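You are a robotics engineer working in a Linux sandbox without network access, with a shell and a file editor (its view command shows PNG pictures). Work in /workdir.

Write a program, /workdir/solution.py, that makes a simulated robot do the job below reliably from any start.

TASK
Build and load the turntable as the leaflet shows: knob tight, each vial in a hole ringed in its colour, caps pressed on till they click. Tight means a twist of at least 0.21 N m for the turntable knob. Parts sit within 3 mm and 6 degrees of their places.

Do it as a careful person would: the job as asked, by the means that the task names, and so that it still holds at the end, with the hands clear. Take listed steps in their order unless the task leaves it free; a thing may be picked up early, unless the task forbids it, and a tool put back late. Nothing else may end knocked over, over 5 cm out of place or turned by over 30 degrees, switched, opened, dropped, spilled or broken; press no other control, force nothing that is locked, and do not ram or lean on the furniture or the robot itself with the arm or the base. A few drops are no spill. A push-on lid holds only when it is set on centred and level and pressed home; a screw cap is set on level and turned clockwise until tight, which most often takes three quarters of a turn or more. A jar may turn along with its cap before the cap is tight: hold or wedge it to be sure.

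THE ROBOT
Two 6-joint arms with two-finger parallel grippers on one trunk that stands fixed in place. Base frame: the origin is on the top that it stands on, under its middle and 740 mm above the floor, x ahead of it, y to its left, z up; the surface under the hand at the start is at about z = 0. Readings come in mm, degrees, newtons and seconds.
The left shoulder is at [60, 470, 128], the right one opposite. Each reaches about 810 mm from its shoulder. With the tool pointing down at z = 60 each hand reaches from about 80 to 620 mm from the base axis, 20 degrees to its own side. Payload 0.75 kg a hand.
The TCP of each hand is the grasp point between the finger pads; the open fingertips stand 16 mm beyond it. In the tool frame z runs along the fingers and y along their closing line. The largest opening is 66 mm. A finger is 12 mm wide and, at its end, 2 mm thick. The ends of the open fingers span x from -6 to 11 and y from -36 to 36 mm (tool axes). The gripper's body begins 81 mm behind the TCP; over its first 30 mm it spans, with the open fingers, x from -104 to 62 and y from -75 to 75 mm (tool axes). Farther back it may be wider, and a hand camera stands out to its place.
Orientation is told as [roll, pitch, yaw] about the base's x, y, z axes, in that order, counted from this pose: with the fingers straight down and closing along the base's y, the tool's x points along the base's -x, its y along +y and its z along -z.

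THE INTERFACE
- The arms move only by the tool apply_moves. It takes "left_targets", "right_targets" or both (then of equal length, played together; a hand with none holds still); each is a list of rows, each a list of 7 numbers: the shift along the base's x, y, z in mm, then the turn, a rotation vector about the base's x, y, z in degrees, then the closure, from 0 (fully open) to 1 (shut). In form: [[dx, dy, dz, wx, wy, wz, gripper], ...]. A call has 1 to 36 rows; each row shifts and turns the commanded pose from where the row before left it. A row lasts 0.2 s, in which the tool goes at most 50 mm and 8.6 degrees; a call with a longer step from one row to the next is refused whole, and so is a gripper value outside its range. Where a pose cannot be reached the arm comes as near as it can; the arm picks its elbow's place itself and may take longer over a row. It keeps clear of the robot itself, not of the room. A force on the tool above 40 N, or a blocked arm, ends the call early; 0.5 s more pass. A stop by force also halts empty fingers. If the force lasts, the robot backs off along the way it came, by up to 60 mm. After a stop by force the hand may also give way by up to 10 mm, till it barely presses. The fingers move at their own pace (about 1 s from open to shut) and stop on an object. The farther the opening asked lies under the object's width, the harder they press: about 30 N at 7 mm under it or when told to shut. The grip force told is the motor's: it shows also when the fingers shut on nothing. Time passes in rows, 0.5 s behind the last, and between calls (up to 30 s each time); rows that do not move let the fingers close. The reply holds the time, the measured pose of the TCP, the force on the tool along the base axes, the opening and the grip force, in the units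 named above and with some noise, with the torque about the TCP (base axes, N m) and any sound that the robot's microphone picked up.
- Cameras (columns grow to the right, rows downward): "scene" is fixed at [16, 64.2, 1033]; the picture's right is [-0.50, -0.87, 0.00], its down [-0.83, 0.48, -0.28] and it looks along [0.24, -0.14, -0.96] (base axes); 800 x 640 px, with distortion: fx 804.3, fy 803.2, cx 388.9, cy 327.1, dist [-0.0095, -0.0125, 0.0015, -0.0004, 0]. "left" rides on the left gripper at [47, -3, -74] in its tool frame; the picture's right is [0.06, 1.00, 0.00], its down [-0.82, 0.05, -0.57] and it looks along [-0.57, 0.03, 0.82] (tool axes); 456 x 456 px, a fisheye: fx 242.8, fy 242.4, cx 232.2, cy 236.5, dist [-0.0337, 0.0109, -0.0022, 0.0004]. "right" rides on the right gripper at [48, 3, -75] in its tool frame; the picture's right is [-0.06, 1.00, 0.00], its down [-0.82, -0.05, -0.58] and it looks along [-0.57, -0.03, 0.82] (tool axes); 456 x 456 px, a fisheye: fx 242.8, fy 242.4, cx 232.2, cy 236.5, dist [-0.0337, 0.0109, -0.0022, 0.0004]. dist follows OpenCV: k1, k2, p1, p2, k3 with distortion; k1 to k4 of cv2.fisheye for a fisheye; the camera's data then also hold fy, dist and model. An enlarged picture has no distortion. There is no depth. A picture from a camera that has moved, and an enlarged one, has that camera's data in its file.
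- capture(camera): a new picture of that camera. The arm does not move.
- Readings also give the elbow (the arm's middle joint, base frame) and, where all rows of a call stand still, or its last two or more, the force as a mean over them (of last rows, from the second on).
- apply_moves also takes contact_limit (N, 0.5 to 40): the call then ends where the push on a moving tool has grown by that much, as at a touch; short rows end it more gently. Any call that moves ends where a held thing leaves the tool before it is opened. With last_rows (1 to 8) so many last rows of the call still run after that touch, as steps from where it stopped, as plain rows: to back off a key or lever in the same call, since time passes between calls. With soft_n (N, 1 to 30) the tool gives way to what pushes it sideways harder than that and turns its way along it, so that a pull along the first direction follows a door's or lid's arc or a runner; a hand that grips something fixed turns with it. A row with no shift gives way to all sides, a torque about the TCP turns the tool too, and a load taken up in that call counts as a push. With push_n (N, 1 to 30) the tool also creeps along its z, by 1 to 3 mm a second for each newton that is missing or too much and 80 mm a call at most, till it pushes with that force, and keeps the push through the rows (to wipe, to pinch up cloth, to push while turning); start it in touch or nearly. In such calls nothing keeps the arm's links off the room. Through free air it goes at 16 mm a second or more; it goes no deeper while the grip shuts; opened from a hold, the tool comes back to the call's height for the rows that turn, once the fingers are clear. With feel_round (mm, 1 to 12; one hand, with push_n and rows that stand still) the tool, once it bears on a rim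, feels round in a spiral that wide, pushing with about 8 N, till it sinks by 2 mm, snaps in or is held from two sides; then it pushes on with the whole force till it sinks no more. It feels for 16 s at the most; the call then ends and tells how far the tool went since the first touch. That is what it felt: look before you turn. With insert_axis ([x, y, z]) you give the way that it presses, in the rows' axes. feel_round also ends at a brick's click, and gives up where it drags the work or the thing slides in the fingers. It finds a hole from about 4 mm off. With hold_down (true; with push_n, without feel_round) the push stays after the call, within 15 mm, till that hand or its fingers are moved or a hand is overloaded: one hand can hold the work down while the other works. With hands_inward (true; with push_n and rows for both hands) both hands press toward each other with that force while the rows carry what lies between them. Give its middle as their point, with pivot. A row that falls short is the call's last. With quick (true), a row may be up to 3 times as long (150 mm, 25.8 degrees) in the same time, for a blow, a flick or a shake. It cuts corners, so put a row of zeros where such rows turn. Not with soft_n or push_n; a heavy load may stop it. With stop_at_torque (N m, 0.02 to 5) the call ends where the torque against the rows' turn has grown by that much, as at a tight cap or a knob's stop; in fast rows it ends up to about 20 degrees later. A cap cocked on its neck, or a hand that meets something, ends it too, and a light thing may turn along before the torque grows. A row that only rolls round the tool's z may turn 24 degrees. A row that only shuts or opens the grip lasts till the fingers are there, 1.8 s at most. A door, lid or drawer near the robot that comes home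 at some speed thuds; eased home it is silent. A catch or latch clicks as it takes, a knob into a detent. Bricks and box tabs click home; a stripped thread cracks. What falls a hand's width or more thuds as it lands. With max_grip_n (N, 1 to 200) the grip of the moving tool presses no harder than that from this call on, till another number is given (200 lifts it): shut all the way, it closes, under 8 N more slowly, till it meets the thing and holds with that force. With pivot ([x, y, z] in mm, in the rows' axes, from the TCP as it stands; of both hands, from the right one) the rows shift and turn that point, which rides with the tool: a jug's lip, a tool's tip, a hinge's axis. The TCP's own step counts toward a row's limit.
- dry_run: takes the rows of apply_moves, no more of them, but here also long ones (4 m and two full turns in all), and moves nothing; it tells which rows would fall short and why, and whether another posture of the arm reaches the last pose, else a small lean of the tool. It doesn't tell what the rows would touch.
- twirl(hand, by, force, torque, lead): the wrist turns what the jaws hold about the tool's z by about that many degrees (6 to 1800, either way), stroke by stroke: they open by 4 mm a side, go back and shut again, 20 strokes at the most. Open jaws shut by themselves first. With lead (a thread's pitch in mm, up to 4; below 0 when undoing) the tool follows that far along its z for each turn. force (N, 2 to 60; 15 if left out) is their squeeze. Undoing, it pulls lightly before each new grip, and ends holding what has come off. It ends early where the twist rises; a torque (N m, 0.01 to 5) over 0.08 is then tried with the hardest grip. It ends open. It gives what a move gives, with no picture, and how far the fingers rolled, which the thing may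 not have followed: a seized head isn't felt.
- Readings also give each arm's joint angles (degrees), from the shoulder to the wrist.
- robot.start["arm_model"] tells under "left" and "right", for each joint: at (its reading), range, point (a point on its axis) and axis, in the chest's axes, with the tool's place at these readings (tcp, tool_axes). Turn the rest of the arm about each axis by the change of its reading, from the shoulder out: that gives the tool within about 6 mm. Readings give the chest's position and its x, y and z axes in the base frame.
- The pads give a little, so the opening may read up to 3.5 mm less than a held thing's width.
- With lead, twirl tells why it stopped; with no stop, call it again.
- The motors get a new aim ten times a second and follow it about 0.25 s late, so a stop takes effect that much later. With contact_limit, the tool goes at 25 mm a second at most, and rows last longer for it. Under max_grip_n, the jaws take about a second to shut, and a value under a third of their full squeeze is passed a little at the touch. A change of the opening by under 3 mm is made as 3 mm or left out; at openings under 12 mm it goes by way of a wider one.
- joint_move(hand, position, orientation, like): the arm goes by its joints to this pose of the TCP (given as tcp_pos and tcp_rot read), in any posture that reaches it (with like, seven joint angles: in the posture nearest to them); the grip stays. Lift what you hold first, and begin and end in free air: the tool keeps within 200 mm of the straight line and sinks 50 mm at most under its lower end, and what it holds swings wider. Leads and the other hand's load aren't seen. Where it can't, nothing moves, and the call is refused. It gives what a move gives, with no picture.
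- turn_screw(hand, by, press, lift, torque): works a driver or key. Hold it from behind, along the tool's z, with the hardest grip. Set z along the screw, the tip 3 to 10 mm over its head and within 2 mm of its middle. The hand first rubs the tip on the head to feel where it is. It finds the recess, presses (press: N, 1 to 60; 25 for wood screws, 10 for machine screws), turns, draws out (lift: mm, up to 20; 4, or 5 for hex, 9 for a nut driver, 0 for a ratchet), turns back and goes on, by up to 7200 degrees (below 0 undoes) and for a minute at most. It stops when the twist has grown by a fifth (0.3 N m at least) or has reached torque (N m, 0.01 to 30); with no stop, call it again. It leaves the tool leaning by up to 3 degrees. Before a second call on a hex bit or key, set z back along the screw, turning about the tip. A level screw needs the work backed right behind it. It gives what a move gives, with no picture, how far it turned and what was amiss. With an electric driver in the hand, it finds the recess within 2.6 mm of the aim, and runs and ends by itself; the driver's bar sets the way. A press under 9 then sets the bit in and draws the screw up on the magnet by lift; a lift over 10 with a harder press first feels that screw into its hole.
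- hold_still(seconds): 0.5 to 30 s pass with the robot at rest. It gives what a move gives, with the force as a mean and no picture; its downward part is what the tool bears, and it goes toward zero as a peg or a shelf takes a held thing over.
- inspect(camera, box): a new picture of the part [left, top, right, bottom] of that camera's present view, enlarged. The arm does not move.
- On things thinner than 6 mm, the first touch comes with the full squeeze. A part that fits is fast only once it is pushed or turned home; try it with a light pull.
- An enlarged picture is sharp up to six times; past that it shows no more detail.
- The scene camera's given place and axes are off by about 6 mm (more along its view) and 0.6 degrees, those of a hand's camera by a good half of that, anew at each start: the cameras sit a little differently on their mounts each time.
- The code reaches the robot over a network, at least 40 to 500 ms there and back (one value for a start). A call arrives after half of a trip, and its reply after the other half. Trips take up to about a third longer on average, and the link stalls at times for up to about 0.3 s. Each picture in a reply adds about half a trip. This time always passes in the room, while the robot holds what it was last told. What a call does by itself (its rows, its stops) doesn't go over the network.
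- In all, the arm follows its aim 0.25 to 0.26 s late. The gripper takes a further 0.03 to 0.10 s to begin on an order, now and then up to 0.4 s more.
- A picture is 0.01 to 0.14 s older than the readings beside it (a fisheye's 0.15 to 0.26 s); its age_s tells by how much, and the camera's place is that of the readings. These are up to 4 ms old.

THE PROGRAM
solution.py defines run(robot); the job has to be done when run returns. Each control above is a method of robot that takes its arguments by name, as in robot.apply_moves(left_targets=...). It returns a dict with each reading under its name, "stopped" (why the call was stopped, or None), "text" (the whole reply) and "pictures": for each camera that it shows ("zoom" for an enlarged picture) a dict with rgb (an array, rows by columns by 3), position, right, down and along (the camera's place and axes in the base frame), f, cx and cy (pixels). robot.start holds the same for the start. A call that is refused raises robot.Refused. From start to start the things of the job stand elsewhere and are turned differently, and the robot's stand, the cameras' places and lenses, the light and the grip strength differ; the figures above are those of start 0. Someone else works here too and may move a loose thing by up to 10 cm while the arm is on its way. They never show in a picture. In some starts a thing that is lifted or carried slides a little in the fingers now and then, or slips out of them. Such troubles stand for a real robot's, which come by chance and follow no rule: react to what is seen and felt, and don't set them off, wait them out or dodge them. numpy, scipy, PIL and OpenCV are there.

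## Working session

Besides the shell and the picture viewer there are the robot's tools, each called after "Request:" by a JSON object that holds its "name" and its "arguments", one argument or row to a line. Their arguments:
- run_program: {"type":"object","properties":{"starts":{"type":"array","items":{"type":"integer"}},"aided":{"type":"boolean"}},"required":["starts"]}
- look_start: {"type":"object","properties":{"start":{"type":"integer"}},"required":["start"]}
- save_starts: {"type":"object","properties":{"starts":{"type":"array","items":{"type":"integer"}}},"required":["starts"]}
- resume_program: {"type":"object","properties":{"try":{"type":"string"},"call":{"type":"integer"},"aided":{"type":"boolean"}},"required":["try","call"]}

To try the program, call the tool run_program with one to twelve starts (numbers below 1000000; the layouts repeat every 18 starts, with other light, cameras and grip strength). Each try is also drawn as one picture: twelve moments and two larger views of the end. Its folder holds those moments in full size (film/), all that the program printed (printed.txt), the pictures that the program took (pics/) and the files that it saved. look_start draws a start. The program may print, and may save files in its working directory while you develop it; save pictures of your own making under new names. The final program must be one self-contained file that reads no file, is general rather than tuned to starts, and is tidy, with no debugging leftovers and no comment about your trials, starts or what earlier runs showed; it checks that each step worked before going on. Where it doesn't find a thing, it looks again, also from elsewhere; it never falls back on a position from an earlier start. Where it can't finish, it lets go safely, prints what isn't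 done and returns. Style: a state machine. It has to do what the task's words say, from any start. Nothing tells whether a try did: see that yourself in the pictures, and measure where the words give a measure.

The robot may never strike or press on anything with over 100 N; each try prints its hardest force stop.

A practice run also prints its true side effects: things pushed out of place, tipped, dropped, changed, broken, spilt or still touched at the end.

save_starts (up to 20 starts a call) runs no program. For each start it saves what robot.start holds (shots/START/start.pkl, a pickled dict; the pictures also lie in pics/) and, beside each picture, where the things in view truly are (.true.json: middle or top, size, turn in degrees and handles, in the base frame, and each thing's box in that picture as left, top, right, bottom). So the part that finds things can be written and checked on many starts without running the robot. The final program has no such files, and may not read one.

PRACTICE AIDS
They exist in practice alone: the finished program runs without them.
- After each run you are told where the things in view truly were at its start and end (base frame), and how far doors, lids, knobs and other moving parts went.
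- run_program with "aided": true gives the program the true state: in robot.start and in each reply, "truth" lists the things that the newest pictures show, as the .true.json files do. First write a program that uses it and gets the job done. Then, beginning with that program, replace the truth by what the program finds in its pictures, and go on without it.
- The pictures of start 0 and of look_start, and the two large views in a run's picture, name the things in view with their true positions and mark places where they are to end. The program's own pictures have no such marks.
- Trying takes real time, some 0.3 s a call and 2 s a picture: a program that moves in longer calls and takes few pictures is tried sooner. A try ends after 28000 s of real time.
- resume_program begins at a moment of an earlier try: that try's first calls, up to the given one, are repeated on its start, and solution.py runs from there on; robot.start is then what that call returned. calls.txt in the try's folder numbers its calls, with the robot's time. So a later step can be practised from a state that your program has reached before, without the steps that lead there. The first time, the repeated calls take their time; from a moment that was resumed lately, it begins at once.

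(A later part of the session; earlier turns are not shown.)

View /workdir/v/a.png

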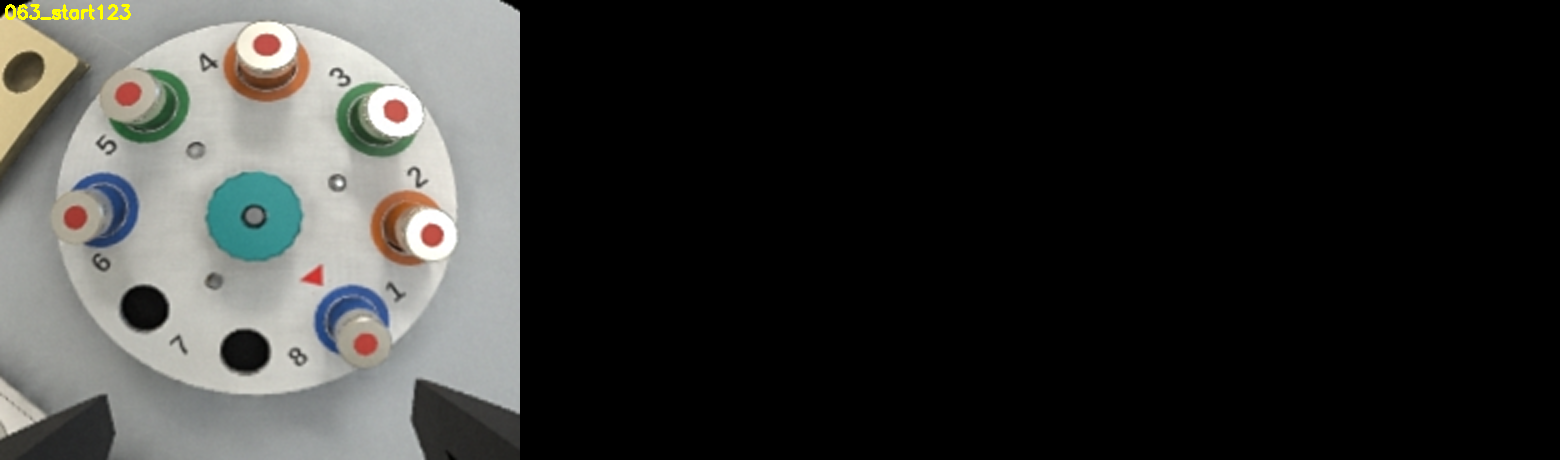

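```bash
cd /workdir; cat src/a_head.py src/c_chain.py src/d_arm.py
```

```text
"""Build and load the turntable as the leaflet shows.

Order of work: three spacers on the pins, the hole plate (arrow over arrow), the
knob, six vials in the rings of their colour, six caps.  Lengths are in mm and
angles in radians, in the base frame, unless a name says otherwise.
"""
import itertools
import re
from copy import copy
from dataclasses import dataclass
from functools import cached_property

import cv2
import numpy as np
from scipy.spatial.transform import Rotation

DEG = np.pi / 180
EYE = np.eye(3)
UP = EYE[2]
DOWN = np.diag([-1.0, 1.0, -1.0])       # tool axes with the fingers straight down

# The parts, each in its own frame: origin under its middle, x toward its red arrow.
DISC_R = 82.0
BASE_TOP, PIN_TOP, SPINDLE_TOP = 24.0, 48.0, 69.0
PIN_CIRCLE, PIN_ANGLES = 34.0, (70 * DEG, 180 * DEG, 290 * DEG)
PLATE_SEAT, PLATE_THICK, HUB_TOP = 40.0, 4.0, 18.0
HOLE_CIRCLE, HOLE_R, RING_R = 62.0, 11.05, 16.1
CAP_SEAT, GROOVE, RACK_TOP = 60.7, 9.5, 16.0
LEAFLET_SLOPE, LEAFLET_HALF, LEAFLET_TOP = 60 * DEG, 213.0, 265.0
VIALS = ('blue', 'green', 'orange')
RADIUS = dict(spacer=7.0, knob=15.5, cap=10.0, plate=15.5, **dict.fromkeys(VIALS, 10.25))
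HEIGHT = dict(spacer=16.0, knob=16.0, cap=12.7, plate=HUB_TOP, **dict.fromkeys(VIALS, 45.0))

UPRIGHT, LYING, INVERTED = range(3)     # how a part rests, in quarter turns

# A colour is told by a weighted sum of red, green and blue; hues are in degrees.
TINT = dict(blue=(-.7, -.3, 1), green=(-.6, 1, -.4), orange=(1, 0, -1), spacer=(.6, .4, -1),
            knob=(-1, .5, .5), red=(1, -.5, -.5), light=(.33, .34, .33), dark=(-.33, -.34, -.33),
            plain=(0, 0, 0))
HUES = dict(red=(-20, 13), orange=(13, 34), spacer=(34, 62), green=(100, 160), knob=(160, 197),
            blue=(197, 240))

TIP = 16.0                              # the fingertips stand this far beyond the TCP
FULL_GAP = 66.0


# ---------------------------------------------------------------- geometry

def rot(vector):
    return cv2.Rodrigues(np.asarray(vector, float))[0]


def rot_vector(matrix):
    return Rotation.from_matrix(matrix).as_rotvec()


def rot_z(angle):
    return rot(UP * angle)


def nearest_rotation(matrix):
    u, _, vt = np.linalg.svd(matrix)
    return u @ vt


def wrap(angle):
    return (angle + np.pi) % (2 * np.pi) - np.pi


def norm(vector):
    return np.linalg.norm(vector, axis=-1)


def polar(radius, angle, z=0.0):
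    return np.stack(np.broadcast_arrays(radius * np.cos(angle), radius * np.sin(angle), z), -1)


def around(count):
    return np.arange(count) * 2 * np.pi / count


def flat(vector, z=0.0):
    return np.array([vector[0], vector[1], z], float)


def swing(source, target):
    """The smallest rotation that turns one unit vector onto another."""
    axis = np.cross(source, target)
    return rot(axis / (norm(axis) + 1e-12) * np.arctan2(norm(axis), source @ target))


class Pose:
    """A place p and axes R.  `a @ b` chains poses, `a(points)` maps points."""

    def __init__(self, p=(0, 0, 0), R=EYE):
        self.p, self.R = np.array(p, float), np.array(R, float)

    def __matmul__(self, other):
        return Pose(self(other.p), self.R @ other.R)

    def __call__(self, points):
        return np.asarray(points, float) @ self.R.T + self.p

    @property
    def inv(self):
        return Pose(-self.p @ self.R, self.R.T)

    @property
    def yaw(self):
        return np.arctan2(self.R[1, 0] - self.R[0, 1], self.R[0, 0] + self.R[1, 1])

    @property
    def tilt(self):
        return np.arccos(np.clip(self.R[2, 2], -1, 1))

    def shifted(self, shift):
        return Pose(self.p + shift, self.R)

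    def raised(self, height):
        return self.shifted(UP * height)

    def levelled(self, z):
        return Pose(flat(self.p, z), rot_z(self.yaw))


def middle_height(kind, posture):
    return RADIUS[kind] if posture == LYING else HEIGHT[kind] / 2


def resting(kind, posture):
    """A part's pose over the spot under its middle; on its side, its top points along x."""
    axes = rot([0, posture * np.pi / 2, 0])
    return Pose(UP * middle_height(kind, posture) - axes[:, 2] * HEIGHT[kind] / 2, axes)


def pin_place(index):
    return polar(PIN_CIRCLE, PIN_ANGLES[index], BASE_TOP)


def hole_place(index):
    return polar(HOLE_CIRCLE, index * np.pi / 4, PLATE_THICK)


# ---------------------------------------------------------------- the arms' geometry

JOINTS = [0, 1, 3, 4, 5, 6]             # the readings that belong to real joints


def turn_between(axis, source, target):
    """The angle about an axis that takes one vector round to another."""
    return np.arctan2(axis @ np.cross(source, target), source @ target - (axis @ source) * (axis @ target))


class Chain:
    """The nominal kinematics of one arm, which has a spherical wrist."""

    def __init__(self, start, side):
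        model = start['arm_model'][side]
        chest = Pose(start['chest position'], nearest_rotation(np.transpose(start['chest axes'])))
        self.at = np.radians(model['at'])[JOINTS]
        self.low, self.high = np.radians(model['range'])[JOINTS].T
        self.points = chest(model['point'])[JOINTS]
        axes = np.array(model['axis'])[JOINTS] @ chest.R.T
        self.axes = axes / norm(axes)[:, None]
        self.home = chest @ Pose(model['tcp'], nearest_rotation(np.transpose(model['tool_axes'])))
        self.shoulder = self.points[1]
        self.clockwise = np.sign(self.axes[5] @ self.home.R[:, 2])      # the last joint's sense, seen from behind

    def links(self, q):
        """The tool's pose, and each joint's axis and a point on it."""
        moved, axes, points = Pose(), [], []
        for axis, point, angle in zip(self.axes, self.points, q - self.at):
            axes.append(moved.R @ axis)
            points.append(moved(point))
            turn = rot(axis * angle)
            moved = moved @ Pose(point - turn @ point, turn)
        return moved @ self.home, np.array(axes), np.array(points)

    def pose(self, q):
        return self.links(q)[0]

    def jacobian(self, q, point):
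        _, axes, points = self.links(q)
        return np.hstack([np.cross(axes, point - points), axes]).T

    def joints(self, pose):
        """The joint angles for a tool pose, elbow up; they may lie outside the joints' ranges."""
        axes, moved = self.axes, pose @ self.home.inv
        upper, fore = self.points[2] - self.shoulder, self.points[4] - self.points[2]
        wrist = moved(self.points[4]) - self.shoulder
        change = np.zeros(6)
        change[0] = turn_between(axes[0], upper + fore, wrist)
        bend = (wrist @ wrist - upper @ upper - fore @ fore) / (2 * norm(upper) * norm(fore))
        change[2] = np.arccos(np.clip(bend, -1, 1)) - turn_between(axes[2], upper, fore)
        turned, elbow = rot(axes[0] * change[0]), rot(axes[2] * change[2])
        change[1] = turn_between(axes[1], upper + elbow @ fore, turned.T @ wrist)
        rest = (turned @ rot(axes[1] * change[1]) @ elbow).T @ moved.R
        roll = rest @ axes[5]
        change[4] = np.arccos(np.clip(axes[3] @ roll, -1, 1)) - turn_between(axes[4], axes[3], axes[5])
        pitched = rot(axes[4] * change[4])
        change[3] = turn_between(axes[3], pitched @ axes[5], roll)
        change[5] = turn_between(axes[5], axes[4], (rot(axes[3] * change[3]) @ pitched).T @ rest @ axes[4])
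        return wrap(self.at + change)
# ---------------------------------------------------------------- moving and looking

# How far each joint's aim lies beyond its reading once it has moved backward or forward;
# for the shoulder this changes with the arm's outreach (per mm).
LAG = np.radians([[-.08, .26, -.85, -.15, -.17, -.15], [.08, .30, -.1, .2, .17, .17]])
SHOULDER_LAG = np.radians([-.0043, -.0014])
STRAIGHT_ARM = 596.0                    # longest distance asked for from shoulder to wrist
OUT_OF_REACH = 'out of reach'


class Arm:
    """One arm.  Poses are true ones: the joint readings corrected by the calibration."""

    def __init__(self, robot, side):
        self.robot, self.side = robot, side
        self.chain = Chain(robot.start, side)
        self.offsets = np.zeros(6)
        self.lag = LAG.mean(0)
        self.closure, self.clicked = 0.0, False
        self.read(robot.start)
        self.told_mount = self.mount = self.tool.inv @ View(robot.start['pictures'][side]).told

    def read(self, reply):
        def value(name):
            return np.array(reply[f'{self.side}_{name}'], float)
        axes = Rotation.from_euler('xyz', value('tcp_rot'), degrees=True).as_matrix() @ DOWN
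        self.reading = Pose(value('tcp_pos'), axes)
        self.q = self.chain.joints(self.reading)
        self.force, self.torque = value('contact_force'), value('wrist_torque')
        self.gap, self.squeeze = float(value('finger_gap')), float(value('grasp_force'))
        self.stopped = reply['stopped'] or OUT_OF_REACH * (OUT_OF_REACH in reply['text'])
        self.heard = str(reply.get('heard', ''))
        self.clicked |= bool(re.search('click|snap', self.heard))

    @property
    def tool(self):
        return self.pose(self.q)

    def pose(self, q):
        return self.chain.pose(q + self.offsets)

    def joints(self, tool):
        return self.chain.joints(tool) - self.offsets

    def cramp(self, tool):
        """How badly the arm is folded up, or the hand near its shoulder; 0 for not at all."""
        lack = 135 + 90 * norm(tool.R[:2, 2]) - norm((tool.p - self.chain.shoulder)[:2])
        return (max(0, self.joints(tool)[2] / DEG - 149) / 4) ** 2 + (max(0, lack) / 10) ** 2

    def reaches(self, tool, margin=3 * DEG):
        wrist = (tool @ self.chain.home.inv)(self.chain.points[4])
        if norm(wrist - self.chain.shoulder) > STRAIGHT_ARM:
            return False
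        q = self.joints(tool)
        return bool((q > self.chain.low + margin).all() and (q < self.chain.high - margin).all() and q[4] > 12 * DEG)

    def heading(self, point):
        """The direction from the shoulder to a point."""
        return np.arctan2(*(point - self.chain.shoulder)[1::-1])

    def view(self, picture):
        camera = self.tool @ self.mount
        view = View(picture)
        view.camera = Pose(camera.p, camera.R @ (self.reading @ self.told_mount).R.T @ view.told.R)
        view.hide_fingers(self.tool, self.gap)
        return view

    def look(self):
        return self.view(self.robot.capture(camera=self.side)['pictures'][self.side])

    def zoom(self, wide, point, size):
        """An enlarged view of `size` mm round a point; `wide` is a full view from this pose."""
        half = np.clip(size / 2 * wide.scale(point), 38, 150)
        middle = np.clip(wide.pixel(point), half, wide.size - half)
        box = [int(v) for v in np.r_[middle - half, middle + half]]
        view = self.view(self.robot.inspect(camera=self.side, box=box)['pictures']['zoom'])
        view.balance(wide.gain)
        return view

    def lags(self, q):
        lags = LAG.copy()
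        lags[:, 1] += SHOULDER_LAG * norm((self.chain.pose(q)([0, 0, -150]) - self.chain.shoulder)[:2])
        return lags

    def rows(self, path, stride):
        """Rows that lead through the joint angles of a path in spite of friction, and the lag after them."""
        q, lag, rows = self.q, self.lag, []
        for target in path:
            start = q + lag
            lag = np.where(np.abs(target - q) > .02 * DEG, np.choose(target > q, self.lags(target)), lag)
            q, count = target, 1
            while True:
                poses = [self.chain.pose(a) for a in np.linspace(start, q + lag, count + 1)]
                steps = np.array([np.r_[b.p - a.p, rot_vector(b.R @ a.R.T) / DEG] for a, b in zip(poses, poses[1:])])
                excess = max(norm(steps[:, :3]).max() / stride, norm(steps[:, 3:]).max() / 8.4)
                if excess <= 1 and norm(q + lag - start) < 30 * DEG * count:
                    break
                count = max(count + 1, int(count * excess))
            rows += [[*map(float, step), self.closure] for step in steps]
        return rows, lag

    def play(self, rows, **options):
        """Play rows: the number of those that were begun."""
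        for first in range(0, len(rows), 36):
            self.read(self.robot.apply_moves(**{self.side + '_targets': rows[first:first + 36]}, **options))
            if self.stopped:
                row = re.search(r'row (\d+)', self.stopped)
                return first + (int(row[1]) if row else 1)
        return len(rows)

    def rest(self, count):
        return [[0.0] * 6 + [self.closure]] * count

    def follow(self, path, stride=45.0, rest=3, **options):
        """Move through a list of joint angles.  False if the move was stopped."""
        aim = self.chain.pose(self.q + self.lag)
        rows, self.lag = self.rows(path, stride)
        played = rows[:self.play(rows + self.rest(rest), **options)]
        if "on the row's line" in self.stopped:
            for row in np.array(played):
                aim = Pose(aim.p + row[:3], rot(row[3:6] * DEG) @ aim.R)
            way = row[:3] / (norm(row[:3]) + 1e-9)
            aim = aim.shifted(way * (way @ (self.reading.p - aim.p)))
            self.lag = np.clip(self.chain.joints(aim) - self.q, -2 * DEG, 2 * DEG)
        elif self.stopped:
            self.lag = np.zeros(6)
        return not self.stopped

    def line(self, target, start=None):
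        """The joint angles along a straight line to a tool pose."""
        start = start or self.tool
        turn = rot_vector(target.R @ start.R.T)
        shares = np.linspace(0, 1, 2 + int(norm(target.p - start.p) / 20))[1:]
        return [self.joints(Pose(start.p + s * (target.p - start.p), rot(s * turn) @ start.R)) for s in shares]

    def nudge(self, shift):
        """Shift the aim slowly, wherever the tool has got to."""
        count = 1 + int(norm(shift) / 5)
        self.play([[*map(float, shift / count), 0.0, 0.0, 0.0, self.closure]] * count + self.rest(2))

    def relax(self, weight=0.0):
        """Aim the joints at the middle of their play, so that the arm does not creep; the shoulder `weight` lower."""
        lag = self.lags(self.q).mean(0) + [0, weight, 0, 0, 0, 0]
        a, b = self.chain.pose(self.q + self.lag), self.chain.pose(self.q + lag)
        self.play([[*map(float, np.r_[b.p - a.p, rot_vector(b.R @ a.R.T) / DEG]), self.closure]])
        self.lag = lag

    def roll(self, angle, step=8 * DEG, **options):
        """Turn the last joint to an angle; a larger one is clockwise as seen from behind the hand."""
        angle *= self.chain.clockwise
        angles = np.linspace(self.q[5], angle, 2 + int(abs(angle - self.q[5]) / step))[1:]
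        return self.follow([np.r_[self.q[:5], a] for a in angles], rest=1, **options)

    def press(self, push, rows, touching=False, **options):
        """Play rows while pushing down.  Once in touch, aim against the way the arm bends, lest the hand wander."""
        bend = self.chain.jacobian(self.q, self.reading([0, 0, TIP]))[:3, 1:5]
        axis = bend @ bend[2] if touching else UP
        self.play(rows, push_n=push, insert_axis=(-axis / norm(axis)).tolist(), **options)
        self.lag = np.zeros(6) if self.stopped else self.lags(self.q).mean(0) + [0, DEG, 0, 0, 0, 0]

    def grip(self, gap, **options):
        self.closure = float(np.clip(1 - gap / FULL_GAP, 0, 1))
        self.play(self.rest(1), **options)


# ---------------------------------------------------------------- calibration

@dataclass
class Sighting:
    arm: Arm
    q: np.ndarray
    disc: str
    seen: Pose              # the disc in the camera's frame
    weight: np.ndarray      # turns the error of its pose into units of the expected error


class Calibration:
    """Finds the arms' joint offsets and camera mounts from views of the two level discs."""

    DOUBT = np.r_[np.radians([.5, .5, .5, 2.5, 2.5, 2.5]), 3.5, 3.5, 3.5, np.radians([.3, .3, .3])]
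    NOISE = np.r_[.3, .3, .4, np.radians([.15, .15, .15])]

    def __init__(self, arms):
        self.arms, self.sightings, self.discs = arms, [], {}
        self.values = np.zeros((len(arms), 12))

    def add(self, arm, view, disc, fit):
        depth = np.r_[fit.pose.p - view.camera.p, 0, 0, 0] * (.006 if disc == 'base' else .002)
        covariance = 4 * np.linalg.inv(fit.firmness + 1e-6 * np.eye(6))
        covariance += np.diag(self.NOISE ** 2) + np.outer(depth, depth)
        weight = np.linalg.inv(np.linalg.cholesky(covariance))
        self.sightings.append(Sighting(arm, arm.q, disc, view.camera.inv @ fit.pose, weight))

    def count(self, arm):
        return sum(s.arm is arm for s in self.sightings)

    def mount(self, arm, values):
        return Pose(arm.told_mount.p + values[6:9], rot(values[9:]) @ arm.told_mount.R)

    def solve(self, moves):
        """Fit, given the sightings before which their disc was moved: cost, values, disc poses."""
        values, places, keys = self.values.copy(), {}, []
        for index, sighting in enumerate(self.sightings):
            keys.append((sighting.disc, sum(m <= index for m in moves if self.sightings[m].disc == sighting.disc)))
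        order = sorted(set(keys))
        for _ in range(4):
            jacobian = [np.eye(values.size, values.size + 3 * len(order)) / np.tile(self.DOUBT, len(values))[:, None]]
            errors = [(values / self.DOUBT).ravel()]
            for sighting, key in zip(self.sightings, keys):
                arm, which = sighting.arm, self.arms.index(sighting.arm)
                q = sighting.q + values[which, :6]
                tool = arm.chain.pose(q)
                camera = tool @ self.mount(arm, values[which])
                disc = camera @ sighting.seen
                place = places.setdefault(key, disc.levelled(0))
                block = np.zeros((6, jacobian[0].shape[1]))
                block[:, 12 * which:12 * which + 12] = np.hstack([
                    arm.chain.jacobian(q, disc.p), np.vstack([tool.R, 0 * EYE]),
                    np.vstack([np.cross(tool.R.T, disc.p - camera.p).T, tool.R])])
                block[[0, 1, 5], values.size + 3 * order.index(key) + np.arange(3)] = -1
                jacobian.append(sighting.weight @ block)
                errors.append(sighting.weight @ np.r_[disc.p - place.p, rot_vector(disc.R @ place.R.T)])
            jacobian, errors = np.vstack(jacobian), np.concatenate(errors)
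            step = np.linalg.lstsq(jacobian, -errors, rcond=None)[0]
            values += step[:values.size].reshape(values.shape)
            for key, (x, y, turn) in zip(order, step[values.size:].reshape(-1, 3)):
                places[key] = Pose(places[key].p + [x, y, 0], rot_z(turn) @ places[key].R)
        return errors @ errors, values, {key[0]: places[key] for key in order}

    def update(self):
        """Apply the best fit; where it is poor, allow that a disc was moved between two views."""
        moves, best = [], self.solve([])
        while best[0] > 50 + 8 * len(self.sightings) and len(moves) < min(4, len(self.sightings) - 1):
            trials = {m: self.solve(moves + [m]) for m in range(1, len(self.sightings)) if m not in moves}
            moves.append(min(trials, key=lambda m: trials[m][0]))
            best = trials[moves[-1]]
        _, self.values, self.discs = best
        for arm, values in zip(self.arms, self.values):
            arm.offsets, arm.mount = values[:6], self.mount(arm, values)
```

```bash
cd /workdir; cat src/b_vision.py
```

```text
# ---------------------------------------------------------------- pictures

# Corners of one finger in the tool frame, y counted outward from its pad.
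FINGER = np.array([[7.9, 0, 16], [7.9, 1.5, 16], [-2.4, 0, 16], [-2.4, 1.5, 16], [21, 0, -36], [21, 19, -36],
                   [-13, 0, -55], [-13, 22, -55], [29, 0, -45], [29, 22, -45], [29, 0, -66], [29, 24, -66]])


class View:
    """A picture, white-balanced, with the pose of its camera."""

    def __init__(self, picture):
        self.camera = self.told = Pose(picture['position'], nearest_rotation(
            np.array([picture['right'], picture['down'], picture['along']], float).T))
        self.focal = np.array([picture['f'], picture.get('fy', picture['f'])], float)
        self.middle = np.array([picture['cx'], picture['cy']], float)
        self.model, self.dist = picture.get('model'), picture.get('dist')
        image = cv2.GaussianBlur(np.asarray(picture['rgb'], np.float32), (0, 0), .7)
        self.size = np.array(image.shape[1::-1])
        self.clear = np.ones(image.shape[:2], np.uint8)
        self.clear[[0, 1, -2, -1]] = self.clear[:, [0, 1, -2, -1]] = 0
        if self.model == 'fisheye':
            pixels = np.dstack(np.meshgrid(*map(np.arange, self.size)))
            self.clear[norm((pixels - self.middle) / self.focal) > 1.02] = 0
        sample = image[::3, ::3].reshape(-1, 3)
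        sample = sample[sample.mean(1) > .5 * np.percentile(sample.mean(1), 90)] + 1
        gain = np.ones(3, np.float32)
        for spread in (.45, .25, .15):
            colour = sample * gain
            grey = sample[np.ptp(colour, axis=1) < spread * colour.max(1)]
            if len(grey) > 200:
                gain = 1 / np.median(grey / grey.mean(1, keepdims=True), axis=0)
        self.gain, self.image, self.level = gain, image * gain, np.median(sample)

    @cached_property
    def edginess(self):
        return cv2.GaussianBlur(np.float32(steepness(self.image, 1.2).clip(0, .04)), (0, 0), 1)

    def copy(self):
        twin = copy(self)
        twin.clear = self.clear.copy()
        return twin

    def balance(self, gain):
        self.gain, self.image = gain, self.image * (gain / self.gain)

    def pixel(self, points):
        x = self.camera.inv(points)
        if self.model == 'fisheye':
            radius = norm(x[..., :2]) + 1e-9
            angle = np.arctan2(radius, x[..., 2])
            plane = x[..., :2] * (angle * np.polyval([*self.dist[::-1], 1], angle ** 2) / radius)[..., None]
        else:
            plane = x[..., :2] / np.maximum(x[..., 2:], 1e-3)
            if self.model == 'radial':
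                square = (plane ** 2).sum(-1, keepdims=True).clip(0, 1)
                plane = plane * (1 + square * (self.dist[0] + square * self.dist[1]))
        return np.clip(plane * self.focal + self.middle, -9000, 9000)

    def ray(self, pixel):
        plane = (np.asarray(pixel, float) - self.middle) / self.focal
        if self.model == 'fisheye':
            angle = radius = norm(plane) + 1e-9
            for _ in range(5):
                angle = radius / np.polyval([*self.dist[::-1], 1], angle ** 2)
            plane = plane * (np.tan(angle) / radius)[..., None]
        x = np.concatenate([plane, np.ones_like(plane[..., :1])], -1)
        return x / norm(x)[..., None] @ self.camera.R.T

    def ground(self, pixel, z):
        """Where the sight line through a pixel meets the level z."""
        ray = self.ray(pixel)
        return self.camera.p + ray * ((z - self.camera.p[2]) / np.minimum(ray[..., 2], -1e-3))[..., None]

    def scale(self, point):
        """Pixels per mm at a point."""
        step = np.cross(point - self.camera.p, self.camera.R[:, 1])
        return norm(self.pixel(point + step / norm(step)) - self.pixel(point))

    def sample(self, pixels, image=None):
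        image = self.image if image is None else image
        grid = np.asarray(pixels, np.float32)
        values = cv2.remap(image, grid.reshape(-1, grid.shape[-2], 2), None, cv2.INTER_LINEAR)
        return values.reshape(grid.shape[:-1] + image.shape[2:])

    def shows(self, points):
        return self.sample(self.pixel(np.atleast_2d(points)), self.clear) > 0

    def silhouette(self, points):
        """Mask of the convex body that the points span."""
        points = np.asarray(points, float)
        if self.model == 'fisheye' and len(points) < 20:
            share = np.linspace(0, 1, 6)[:, None, None, None]
            points = (points[:, None] * share + points[None] * (1 - share)).reshape(-1, 3)
        points = points[self.camera.inv(points)[:, 2] > 3]
        mask = np.zeros_like(self.clear)
        if len(points) > 2:
            cv2.fillConvexPoly(mask, cv2.convexHull(np.int32(self.pixel(points) * 8)), 1, shift=3)
        return mask

    def hide(self, points, margin=2):
        kernel = np.ones((2 * margin + 1,) * 2, np.uint8)
        self.clear[cv2.dilate(self.silhouette(points), kernel) > 0] = 0

    def hide_fingers(self, tool, gap):
        for side in (-1, 1):
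            corners = tool((FINGER + [0, gap / 2, 0]) * [1, side, 1])
            self.hide(corners[:8])
            self.hide(corners[4:])
        self.hide(tool([[x, y, z] for x in (-100, 0) for y in (-75, 75) for z in (-72, -80)]))

    def chart(self, middle, half, step, z):
        """The picture laid out on the level z (rows along x): colours, mask, points."""
        span = np.arange(-half, half + step / 2, step)
        points = flat(middle, z) + np.stack(np.broadcast_arrays(span[:, None], span[None], 0.0), -1)
        pixels = self.pixel(points)
        return self.sample(pixels), self.sample(pixels, self.clear) > 0, points


def hue_and_saturation(colours):
    colours = np.asarray(colours, np.float32)
    hue = cv2.cvtColor(colours.reshape(-1, 1, 3), cv2.COLOR_RGB2HSV)[:, 0, 0].reshape(colours.shape[:-1])
    return (hue + 60) % 360 - 60, np.ptp(colours, axis=-1) / (colours.max(-1) + 25)


def has_colour(colours, name, least=.22):
    hue, saturation = hue_and_saturation(colours)
    return (hue >= HUES[name][0]) & (hue < HUES[name][1]) & (saturation > least)


# ---------------------------------------------------------------- shapes
# A shape maps the camera's place (in the part's frame) to rows of edge samples:
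# point, tangent, direction in which the tint falls off, tint.

def edges(points, tangents, outward, tint):
    return np.hstack(np.broadcast_arrays(points, tangents, outward, np.array(TINT[tint], float)))


def circle(radius, z, tint, angles, middle=(0, 0, 0)):
    return edges(polar(radius, angles, z) + flat(middle), polar(1, angles + np.pi / 2), polar(1, angles), tint)


def facing(eye, width, count):
    """Angles of an arc that faces the eye."""
    return np.arctan2(eye[1], eye[0]) + np.linspace(-width, width, count)


def flanks(radius, low, high, tint, eye, count=10):
    """The two straight edges of a cylinder's outline."""
    if norm(eye[:2]) < 1.3 * radius:
        return np.zeros((0, 12))
    angles = np.repeat(facing(eye, np.arccos(radius / norm(eye[:2])), 2), count)
    heights = np.tile(np.linspace(low, high, count), 2)
    return edges(polar(radius, angles, heights), UP, polar(1, angles), tint)


def outline(profile, tint, eye, count):
    """The curved edges of the outline of a convex turned body; profile: (radius, z), from the top down."""
    corners = np.array([(0, profile[0][1]), *profile, (0, profile[-1][1])], float)
    normals = np.diff(corners, axis=0)[:, ::-1] * [-1, 1]
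    normals /= norm(normals)[:, None]
    sight = np.c_[polar(1, around(count)) @ eye, np.full(count, eye[2])]
    shown = ((sight[:, None] - corners[1:]) * normals).sum(2) > 0
    index, face = np.nonzero(shown[:, :-1] != shown[:, 1:])
    angles, (radius, z), (out, up) = around(count)[index], corners[face + 1].T, (normals[face] + normals[face + 1]).T
    return edges(polar(radius, angles, z), polar(1, angles + np.pi / 2), polar(out, angles, up), tint)


def end_circle(radius, z, tint, eye, count):
    """A circle on the top of a part, or under its foot (z = 0), if the eye sees that end."""
    shown = (eye[2] - z if z else -eye[2]) > .15 * norm(eye)
    return circle(radius, z, tint, around(count))[:count * shown]


def arrow(start, end, half_width):
    corners = np.array([[start[0], -half_width, start[1]], [end, 0, start[1]], [start[0], half_width, start[1]]])
    rows = []
    for a, b in zip(corners, np.roll(corners, -1, 0)):
        along = (b - a) / norm(b - a)
        rows.append(edges(a + np.linspace(.25, .75, 6)[:, None] * (b - a), along, np.cross(along, UP), 'red'))
    return np.vstack(rows)


def base_rim(eye):
    return outline([(80.2, BASE_TOP), (81.75, BASE_TOP - 1.6), (81.75, BASE_TOP - 6.4)], 'dark', eye, 128)


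def base_shape(eye):
    rim = base_rim(eye)
    rim[:, :2] *= np.tile([1.0028, .9995, .9984, .9995], 32)[:, None]       # the rim has 32 corners
    return np.vstack([rim, arrow((72.0, BASE_TOP), 80.3, 6.0)])


def plate_shape(colours, mounted=False):
    """The arrow, the rings and the blank holes; over the dark base, only the near edge of a hole shows well."""
    def shape(eye):
        rows = [arrow((34.0, PLATE_THICK), 42.0, 6.0)]
        for index, colour in enumerate(colours):
            middle = hole_place(index)
            angles = facing(eye - middle, 1.3, 14) if mounted and not colour else around(32)
            rows.append(circle(RING_R if colour else HOLE_R, PLATE_THICK, colour or 'dark', angles, middle))
        return np.vstack(rows)
    return shape


def spacer_shape(eye):
    return np.vstack([outline([(7, 16), (7, 0)], 'spacer', eye, 48), flanks(7, 2, 14, 'spacer', eye, 8),
                      end_circle(3.5, 16, 'dark', eye, 24), end_circle(3.5, 0, 'dark', eye, 24)])


def knob_shape(eye):
    return np.vstack([outline([(15.3, 16), (15.75, 15.2), (15.75, 5)], 'knob', eye, 40),
                      end_circle(4.3, 16, 'dark', eye, 40), end_circle(9, 0, 'plain', eye, 40)])


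def cap_shape(eye):
    return circle(4.55, HEIGHT['cap'], 'red', around(40))


def vial_shape(colour):
    def shape(eye):
        low, high = around(48)[polar(1, around(48)) @ eye > 10.25], facing(eye, 1.2, 16)
        return np.vstack([edges(polar(10.25, low, 13.5), polar(1, low + np.pi / 2), -UP, colour),
                          edges(polar(7.7, high, 36), polar(1, high + np.pi / 2), polar(-.6, high, 1), colour),
                          flanks(10.3, 15, 30, colour, eye)])
    return shape


def corner_shape(side):
    """A lower corner of the leaflet; side: 1 for the left one, -1 for the right."""
    run, slope = np.linspace(8, 170, 28)[:, None], np.array([np.cos(LEAFLET_SLOPE), 0, np.sin(LEAFLET_SLOPE)])
    rows = np.vstack([edges(run * [0, -side, 0], EYE[1], -slope, 'light'),
                      edges(run * slope, slope, side * EYE[1], 'light')])
    return lambda eye: rows


SHAPES = dict(spacer=spacer_shape, knob=knob_shape, cap=cap_shape, **{c: vial_shape(c) for c in VIALS})


def whole_shape(kind, eye):
    """All the edges of a small part, also the faint ones, from any side."""
    if kind == 'cap':
        ends = ((4.55, 12.7, 'red'), (9.3, 12.7, 'plain'), (10.15, 0, 'plain'), (8.9, 0, 'plain'))
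        arc = facing(eye, 1.0, 16 * (norm(eye[:2]) > abs(eye[2])))
        groove = [edges(polar(10.15, arc, GROOVE + .3 * side), polar(1, arc + np.pi / 2), -side * UP, 'light')
                  for side in (-1, 1)]
        return np.vstack([outline([(9.3, 12.7), (10.15, 12), (10.15, 0)], 'plain', eye, 32), *groove,
                          flanks(10.15, 2, 10, 'plain', eye, 6)] + [end_circle(*end, eye, 28) for end in ends])
    if kind == 'knob':
        boss, side_on = outline([(9, 4), (9, 0)], 'knob', eye, 40), int(norm(eye[:2]) > 3 * abs(eye[2]))
        return np.vstack([outline([(15.2, 16), (16.1, 15), (16.1, 5.1), (15.2, 4.1)], 'knob', eye, 40),
                          flanks(16.1, 6, 14, 'knob', eye, 6), end_circle(4.3, 16, 'dark', eye, 40),
                          end_circle(9, 0, 'plain', eye, 40)]
                         + [boss[boss[:, 2] < 1], flanks(9, .7, 2.5, 'knob', eye, 5)] * side_on)
    glass = [flanks(10, 3, 11, 'plain', eye, 6), flanks(7.3, 38, 44, 'plain', eye, 6)]
    return np.vstack([SHAPES[kind](eye)] + glass * (kind in VIALS))


def resting_shape(kind, posture):
    pose = resting(kind, posture)

    def shape(eye):
        points, tangents, outward, tints = np.hsplit(whole_shape(kind, pose.inv(eye)), 4)
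        return np.hstack([pose(points), tangents @ pose.R.T, outward @ pose.R.T, tints])
    return shape


def body(kind, pose, low=0.0, high=None, radius=None):
    """Points on the two rims of a part, or of a slice of it."""
    heights = np.array([[low], [HEIGHT[kind] if high is None else high]])
    return pose(polar(radius or RADIUS[kind], around(16), heights).reshape(-1, 3))


# ---------------------------------------------------------------- fitting

@dataclass
class Fit:
    pose: Pose
    share: float        # of the edge samples in view, the share that found its edge
    count: int          # edge samples in view
    firmness: np.ndarray = None     # inverse covariance of the pose's shifts and turns


def find_edges(view, rows, pose, reach):
    """For each edge sample: the pixel of the best edge near it, its normal, seen?, found?"""
    points = pose(rows[:, :3])
    pixels = view.pixel(points)
    along = view.pixel(points + .05 * rows[:, 3:6] @ pose.R.T) - pixels
    outward = view.pixel(points + .05 * rows[:, 6:9] @ pose.R.T) - pixels
    along /= norm(along)[:, None] + 1e-12
    normals = along[:, ::-1] * [1, -1]
    normals *= np.where((normals * outward).sum(1) < 0, -1, 1)[:, None]
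    steps = np.arange(-np.ceil(reach) - 1.5, np.ceil(reach) + 1.6, .5)
    line = pixels[:, None] + steps[:, None] * normals[:, None]
    colours = sum(view.sample(line + k * along[:, None]) for k in (-1, 0, 1)) / 3
    clear = view.sample(line, view.clear) > 0
    change = colours[:, :-4] - colours[:, 4:]
    tinted = np.where(rows[:, 9:].any(1)[:, None], 4 * (change * rows[:, None, 9:]).sum(2), np.inf)
    fall = np.minimum(.58 * norm(change), tinted) * (clear[:, :-4] & clear[:, 4:])
    steps = steps[2:-2]
    best = (fall * np.exp(-.4 * (steps / reach) ** 2))[:, 1:-1].argmax(1) + 1
    index = np.arange(len(rows))
    before, peak, after = (fall[index, best + k] for k in (-1, 0, 1))
    offset = steps[best] + .5 * np.clip(.5 * (before - after) / np.minimum(before - 2 * peak + after, -1e-6), -1, 1)
    seen = clear[:, clear.shape[1] // 2]
    brightness = colours[index, best + 2].max(1)
    found = seen & (peak > .045 * brightness + 2.5) & (peak >= .98 * np.maximum(before, after))
    return pixels + offset[:, None] * normals, normals, seen, found


def fit_shape(view, shape, guess, spread, reach, axes=EYE):
    """Fit a shape to the edges in a view.

    spread: how far the pose may lie from the guess (3 shifts, 3 turns in degrees, along
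    `axes`).  reach: how far (mm) from the guess the first search for edges goes.
    """
    weight = 1 / (np.array(spread, float) * [1, 1, 1, DEG, DEG, DEG]) ** 2
    scale = view.scale(guess.p)
    finest = max(1.5, .5 * scale)
    reaches = [finest] * 2
    while reaches[0] < reach * scale:
        reaches.insert(0, reaches[0] * 1.5)
    pose = guess
    for reach in reaches:
        rows = shape(pose.inv(view.camera.p))
        targets, normals, seen, found = find_edges(view, rows, pose, reach)
        if found.sum() < 6:
            return Fit(pose, 0.0, int(seen.sum()))
        for width in (.6, .4, .3):
            points = pose(rows[found, :3])
            pixels = view.pixel(points)
            miss = ((targets[found] - pixels) * normals[found]).sum(1)
            slope = np.stack([((view.pixel(points + .01 * axis) - pixels) * normals[found]).sum(1) / .01
                              for axis in EYE], 1)
            jacobian = np.hstack([slope @ axes, np.cross(points - pose.p, slope) @ axes])
            trust = 1 / (1 + (miss / (width * reach)) ** 2) ** 2 / (.4 * reach) ** 2
            drift = np.r_[(pose.p - guess.p) @ axes, rot_vector(pose.R @ guess.R.T) @ axes]
            step = np.linalg.solve(jacobian.T * trust @ jacobian + np.diag(weight),
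                                   jacobian.T @ (trust * miss) - weight * drift)
            pose = Pose(pose.p + axes @ step[:3], rot(axes @ step[3:]) @ pose.R)
    share = (np.abs(miss) < .6 * finest).sum() / max(seen.sum(), 1)
    return Fit(pose, share, int(seen.sum()), jacobian.T * trust @ jacobian)


# ---------------------------------------------------------------- finding the two discs

def disc_peaks(values, mask, step, inner, outer, count=3):
    """Chart cells where the mean of the values in one ring most exceeds that in another."""
    span = np.arange(-int(outer[1] / step), int(outer[1] / step) + 1) * step
    distance = np.hypot(span[:, None], span[None])
    mask = mask.astype(np.float32)
    means, shares = [], []
    for low, high in (inner, outer):
        kernel = ((distance >= low) & (distance < high)).astype(np.float32)
        total, share = (cv2.filter2D(a, -1, kernel / kernel.sum(), borderType=cv2.BORDER_CONSTANT)
                        for a in (values.astype(np.float32) * mask, mask))
        means.append(total / (share + 1e-3))
        shares.append(share)
    score = (means[0] - means[1]) * (shares[0] > .6) * (shares[1] > .45)
    for _ in range(count):
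        cell = np.unravel_index(score.argmax(), score.shape)
        if score[cell] <= 0:
            return
        yield cell
        cv2.circle(score, (int(cell[1]), int(cell[0])), int(25 / step), 0, -1)


def arrow_angle(view, pose, radius, z):
    """Direction of the red arrow on a disc, in the disc's frame; None if none shows."""
    angles = around(360)
    points = pose(polar(radius + np.array([[-1.5], [0], [1.5]]), angles, z))
    red = (has_colour(view.sample(view.pixel(points)), 'red', .3) & view.shows(points)).sum(0)
    near = sum(np.roll(red, k) for k in range(-5, 6))
    if near.max() < 6:
        return None
    peak = angles[near.argmax()]
    offsets = wrap(angles - peak)
    return peak + np.average(offsets, weights=red * (np.abs(offsets) < 12 * DEG))


def search_base(view, middle, half, slack):
    """The base anywhere within `half` of a point; slack: the camera's doubt in degrees."""
    colours, mask, points = view.chart(middle, half + 100, 3.0, BASE_TOP)
    dark = -np.log(colours.max(2) + 20)
    for cell in disc_peaks(dark, mask, 3.0, (50, 78), (88, 104)):
        spread = [20, 20, 3 * slack, slack, slack, .01]
        fit = fit_shape(view, base_rim, Pose(flat(points[cell])), spread, 14)
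        angle = arrow_angle(view, fit.pose, 75, BASE_TOP) if fit.share > .7 and fit.count > 65 else None
        if angle is not None:
            fit = fit_shape(view, base_shape, fit.pose @ Pose(R=rot_z(angle)), [20, 20, 20, 9, 9, 5], 1.5)
            if fit.share > .7:
                return fit
    return None


def ring_colours(view, pose):
    """The colour of the ring round each of the eight holes (None for none), or None if unsure."""
    names = []
    for index in range(8):
        points = pose(hole_place(index) + polar(14, around(24)))
        colours = view.sample(view.pixel(points))[view.shows(points)]
        if len(colours) < 8:
            return None
        votes = {name: has_colour(colours, name, .16).mean() for name in VIALS}
        best = max(votes, key=votes.get)
        names.append(best if votes[best] > .4 else None)
    return names


def search_plate(view, middle, half, slack, z=0.0, colours=None):
    """The plate anywhere within `half` of a point: (fit, ring colours) or None."""
    chart, mask, points = view.chart(middle, half + 100, 2.0, z + PLATE_THICK)
    tinted = sum(has_colour(chart, name) for name in VIALS)
    rings = np.array([hole_place(index) + polar(14, around(10)) for index in range(8)]).reshape(-1, 3)
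    turns = np.array([rings @ rot_z(angle).T for angle in around(72)[:9]])
    shifts = np.array(list(itertools.product(np.arange(-9, 10, 3.0), np.arange(-9, 10, 3.0), [0])))
    vivid = cv2.GaussianBlur(np.float32(sum(has_colour(view.image, name) for name in VIALS)), (0, 0), 1)
    spread = [20, 20, 3 * slack, slack, slack, 10]
    for cell in disc_peaks(tinted, mask, 2.0, (46, 78), (84, 100)):
        places = flat(points[cell], z) + shifts
        score = view.sample(view.pixel(places[:, None, None] + turns), vivid).mean(2)
        place, turn = np.unravel_index(score.argmax(), score.shape)
        pose = Pose(places[place], rot_z(turn * 5 * DEG))
        for reach in (9, 5, 2.5)[slack < 9:]:
            names = ring_colours(view, pose)
            if names and sum(map(bool, names)) > 3:
                pose = fit_shape(view, lambda eye: plate_shape(names)(eye)[18:], pose, spread, reach).pose
        angle = arrow_angle(view, pose, 37, PLATE_THICK)
        if angle is None:
            continue
        pose = pose @ Pose(R=rot_z(round(angle / (np.pi / 4)) * np.pi / 4))
        names = colours or ring_colours(view, pose)
        if names and sorted(filter(None, names)) == sorted(VIALS * 2):
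            fit = fit_shape(view, plate_shape(names), pose, [20, 20, 20, 9, 9, 5], 2.5)
            if fit.share > .6 and fit.count > 130:
                return fit, names
    return None


# ---------------------------------------------------------------- finding everything else

def search_leaflet(view, base):
    """The middle of the leaflet's lower edge, x pointing behind it: the nearest long straight edge.

    A stretch where no edge shows counts against a place, unless it is out of view or behind a dark arm.
    """
    depth, width = np.arange(96, 350, 2.0), np.arange(-480, 481, 5.0)
    grid = np.stack(np.broadcast_arrays(depth[:, None], width[None], 0.0), -1)
    brightness, found = view.image.mean(2), []
    lit = cv2.erode(view.clear & (brightness > .55 * view.level), np.ones((3, 3)))
    for angle in np.radians(np.arange(-20, 20.1, .5)):
        frame = Pose(flat(base), rot_z(angle))
        pixels = view.pixel(frame(grid))
        grey, clear = np.log(view.sample(pixels, brightness) + 10), view.sample(pixels, lit)
        seen = clear[2:] * clear[:-2]
        step = cv2.blur((grey[2:] - grey[:-2]) * seen, (3, 1))
        votes = [np.float32(seen * np.where(sign * step > .035, 1, -.5)) for sign in (1, -1)]
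        support = np.max([cv2.blur(v, (85, 1), borderType=cv2.BORDER_CONSTANT) for v in votes], 0) * (abs(width) < 280)
        found.append((np.sort(support.max(1))[-4:].sum(), frame, support))
    _, frame, support = max(found, key=lambda entry: entry[0])
    rows = np.flatnonzero(support.max(1) > max(.2, .6 * support.max()))
    if not len(rows):
        return None
    row = rows[0] + support[rows[0]:rows[0] + 3].max(1).argmax()
    return frame @ Pose([depth[row + 1], width[support[row] > support[row].max() - .01].mean(), 0])


def fit_corner(view, leaflet, side):
    """The leaflet's pose as one of its corners tells it, or None where that is not near the guess."""
    half = Pose([0, side * LEAFLET_HALF, 0])
    fit = leaflet and fit_shape(view, corner_shape(side), leaflet @ half, [15, 20, .5, .01, 1.5, 2], 20)
    return fit.pose.levelled(0) @ half.inv if fit and fit.share > .8 and fit.count > 30 else None


# The coloured piece of each small part: colour, from z, to z, radius.
MARKS = dict(spacer=('spacer', 0, 16, 7), knob=('knob', 3, 16, 15.5), cap=('red', 12.7, 12.7, 4.55),
             **{colour: (colour, 12, 29, 10.25) for colour in VIALS})


def blobs(mask):
    """The convex masks of the patches in a mask, with their middles."""
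    for contour in cv2.findContours(mask, cv2.RETR_EXTERNAL, cv2.CHAIN_APPROX_SIMPLE)[0]:
        hull = cv2.convexHull(contour)
        moments = cv2.moments(hull)
        if moments['m00'] >= 8:
            middle = np.array([moments['m10'], moments['m01']]) / moments['m00']
            yield cv2.fillConvexPoly(np.zeros_like(mask), hull, 1), middle


def colour_mask(view, colour):
    return np.uint8(has_colour(view.image, colour, .26)) & view.clear


def steepness(image, blur):
    """The relative change of a picture's colour per pixel."""
    return norm(norm(np.stack(np.gradient(np.log(cv2.GaussianBlur(image, (0, 0), blur) + 20), axis=(0, 1)), -1)))


def grey_mask(view, size):
    """Where sharp edges of things that are neither coloured nor dark lie close together, wider than `size` pixels."""
    slope = steepness(view.image, .8)
    other = (hue_and_saturation(view.image)[1] > .3) | (view.image.max(2) < .4 * view.level) | (view.clear == 0)
    sharp = np.uint8(slope > max(.055, 4 * np.median(slope))) & ~cv2.dilate(np.uint8(other), np.ones((7, 7)))
    brush = cv2.getStructuringElement(cv2.MORPH_ELLIPSE, (size, size))
    return cv2.morphologyEx(cv2.morphologyEx(sharp, cv2.MORPH_CLOSE, brush), cv2.MORPH_OPEN, brush)


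def search_parts(view, kind):
    """Parts of one kind that stand upright on the bare table: (pose, likeness)."""
    colour, low, high, radius = MARKS[kind]
    for patch, middle in blobs(colour_mask(view, colour)):
        pose = Pose(flat(view.ground(middle, (low + high) / 2)))
        if view.scale(pose.p) < .6 or view.ray(middle)[2] > -.25:
            continue
        model = view.silhouette(body(kind, pose, low, high, radius))
        overlap = (patch & model).sum() / max((patch | model).sum(), 1)
        if overlap < .4 or patch.sum() > 1.35 * model.sum() or (model & view.clear).sum() < .97 * model.sum():
            continue
        fit = fit_shape(view, SHAPES[kind], pose, [5, 5, .1, .01, .01, .01], 3)
        whole = view.silhouette(body(kind, fit.pose))
        border = cv2.dilate(whole, np.ones((13, 13))) - cv2.dilate(whole, np.ones((7, 7)))
        colours = view.image[(border & view.clear) > 0]
        bare = (hue_and_saturation(colours)[1] < .16) & (colours.max(1) > .5 * view.level)
        if fit.share > .35 and len(bare) and bare.mean() > .55:
            yield fit.pose, (overlap + fit.share) / 2 * bare.mean()


def search_hints(view, kind):
    """The pixels of patches that may be a part of one kind, however it lies."""
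    colour, low, high, radius = MARKS[kind]
    sizes = [(colour_mask(view, colour), radius * max(2 * radius, high - low) * 2)]
    for mask, area in sizes + [(grey_mask(view, size), 330) for size in (13, 9) if kind == 'cap']:
        for patch, middle in blobs(mask):
            scale = view.scale(view.ground(middle, 10))
            if scale > .7 and view.ray(middle)[2] < -.45 and .3 < patch.sum() / scale ** 2 / area < 2.6:
                yield middle


def fit_resting(view, kind, posture, spot):
    """Fit a part that rests some millimetres from a spot."""
    shape, spread = resting_shape(kind, posture), [5, 5, .8, .01, .01, 15 if posture == LYING else .01]
    shifts = np.array(list(itertools.product(range(-9, 10), range(-9, 10), [0])))
    points = spot(shape(spot.inv(view.camera.p))[:, :3])
    shift = shifts[view.sample(view.pixel(points + shifts[:, None]), view.edginess).mean(1).argmax()]
    return max(fit_shape(view, shape, spot, spread, 4), fit_shape(view, shape, spot.shifted(shift), spread, 1.2),
               key=lambda fit: fit.share)


def recognise(view, kind, point, level):
    """How the part that shows at a point rests on a level: (fit of the spot under it, posture)."""
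    ways = [(UPRIGHT, 0)] + [(INVERTED, 0)] * (kind != 'spacer')
    ways += [(LYING, yaw) for yaw in around(20)[:10 if kind == 'spacer' else 20]]
    fits = []
    for posture, yaw in ways:
        spot = flat(view.ground(view.pixel(point), level + middle_height(kind, posture)), level)
        fits.append((fit_resting(view, kind, posture, Pose(spot, rot_z(yaw))), posture))
    return max(fits, key=lambda entry: entry[0].share * min(1, entry[0].count / 40))


def band_shows(view, colour, place):
    """Whether a vial's coloured band shows over a hole, on the side that faces the camera."""
    points = place(polar(9, facing(place.inv(view.camera.p), .6, 7), np.array([[23], [27], [31]])))
    return has_colour(view.sample(view.pixel(points)), colour, .16).mean() > .5


def search_wood(view):
    """Points under the vial rack, or under anything else that is large and wooden: in its outline at foot and top."""
    inside = 1
    for z in (0.0, RACK_TOP):
        colours, mask, points = view.chart(view.camera.p, 240, 4.0, z)
        wood = cv2.morphologyEx(np.uint8(has_colour(colours, 'spacer') & mask), cv2.MORPH_CLOSE, np.ones((3, 3)))
        contours = [cv2.convexHull(c) for c in cv2.findContours(wood, cv2.RETR_EXTERNAL, cv2.CHAIN_APPROX_SIMPLE)[0]
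                    if cv2.contourArea(c) > 130]
        inside &= cv2.drawContours(np.zeros_like(wood), contours, -1, 1, -1)
    return points[cv2.erode(inside, np.ones((3, 3))) > 0]
```

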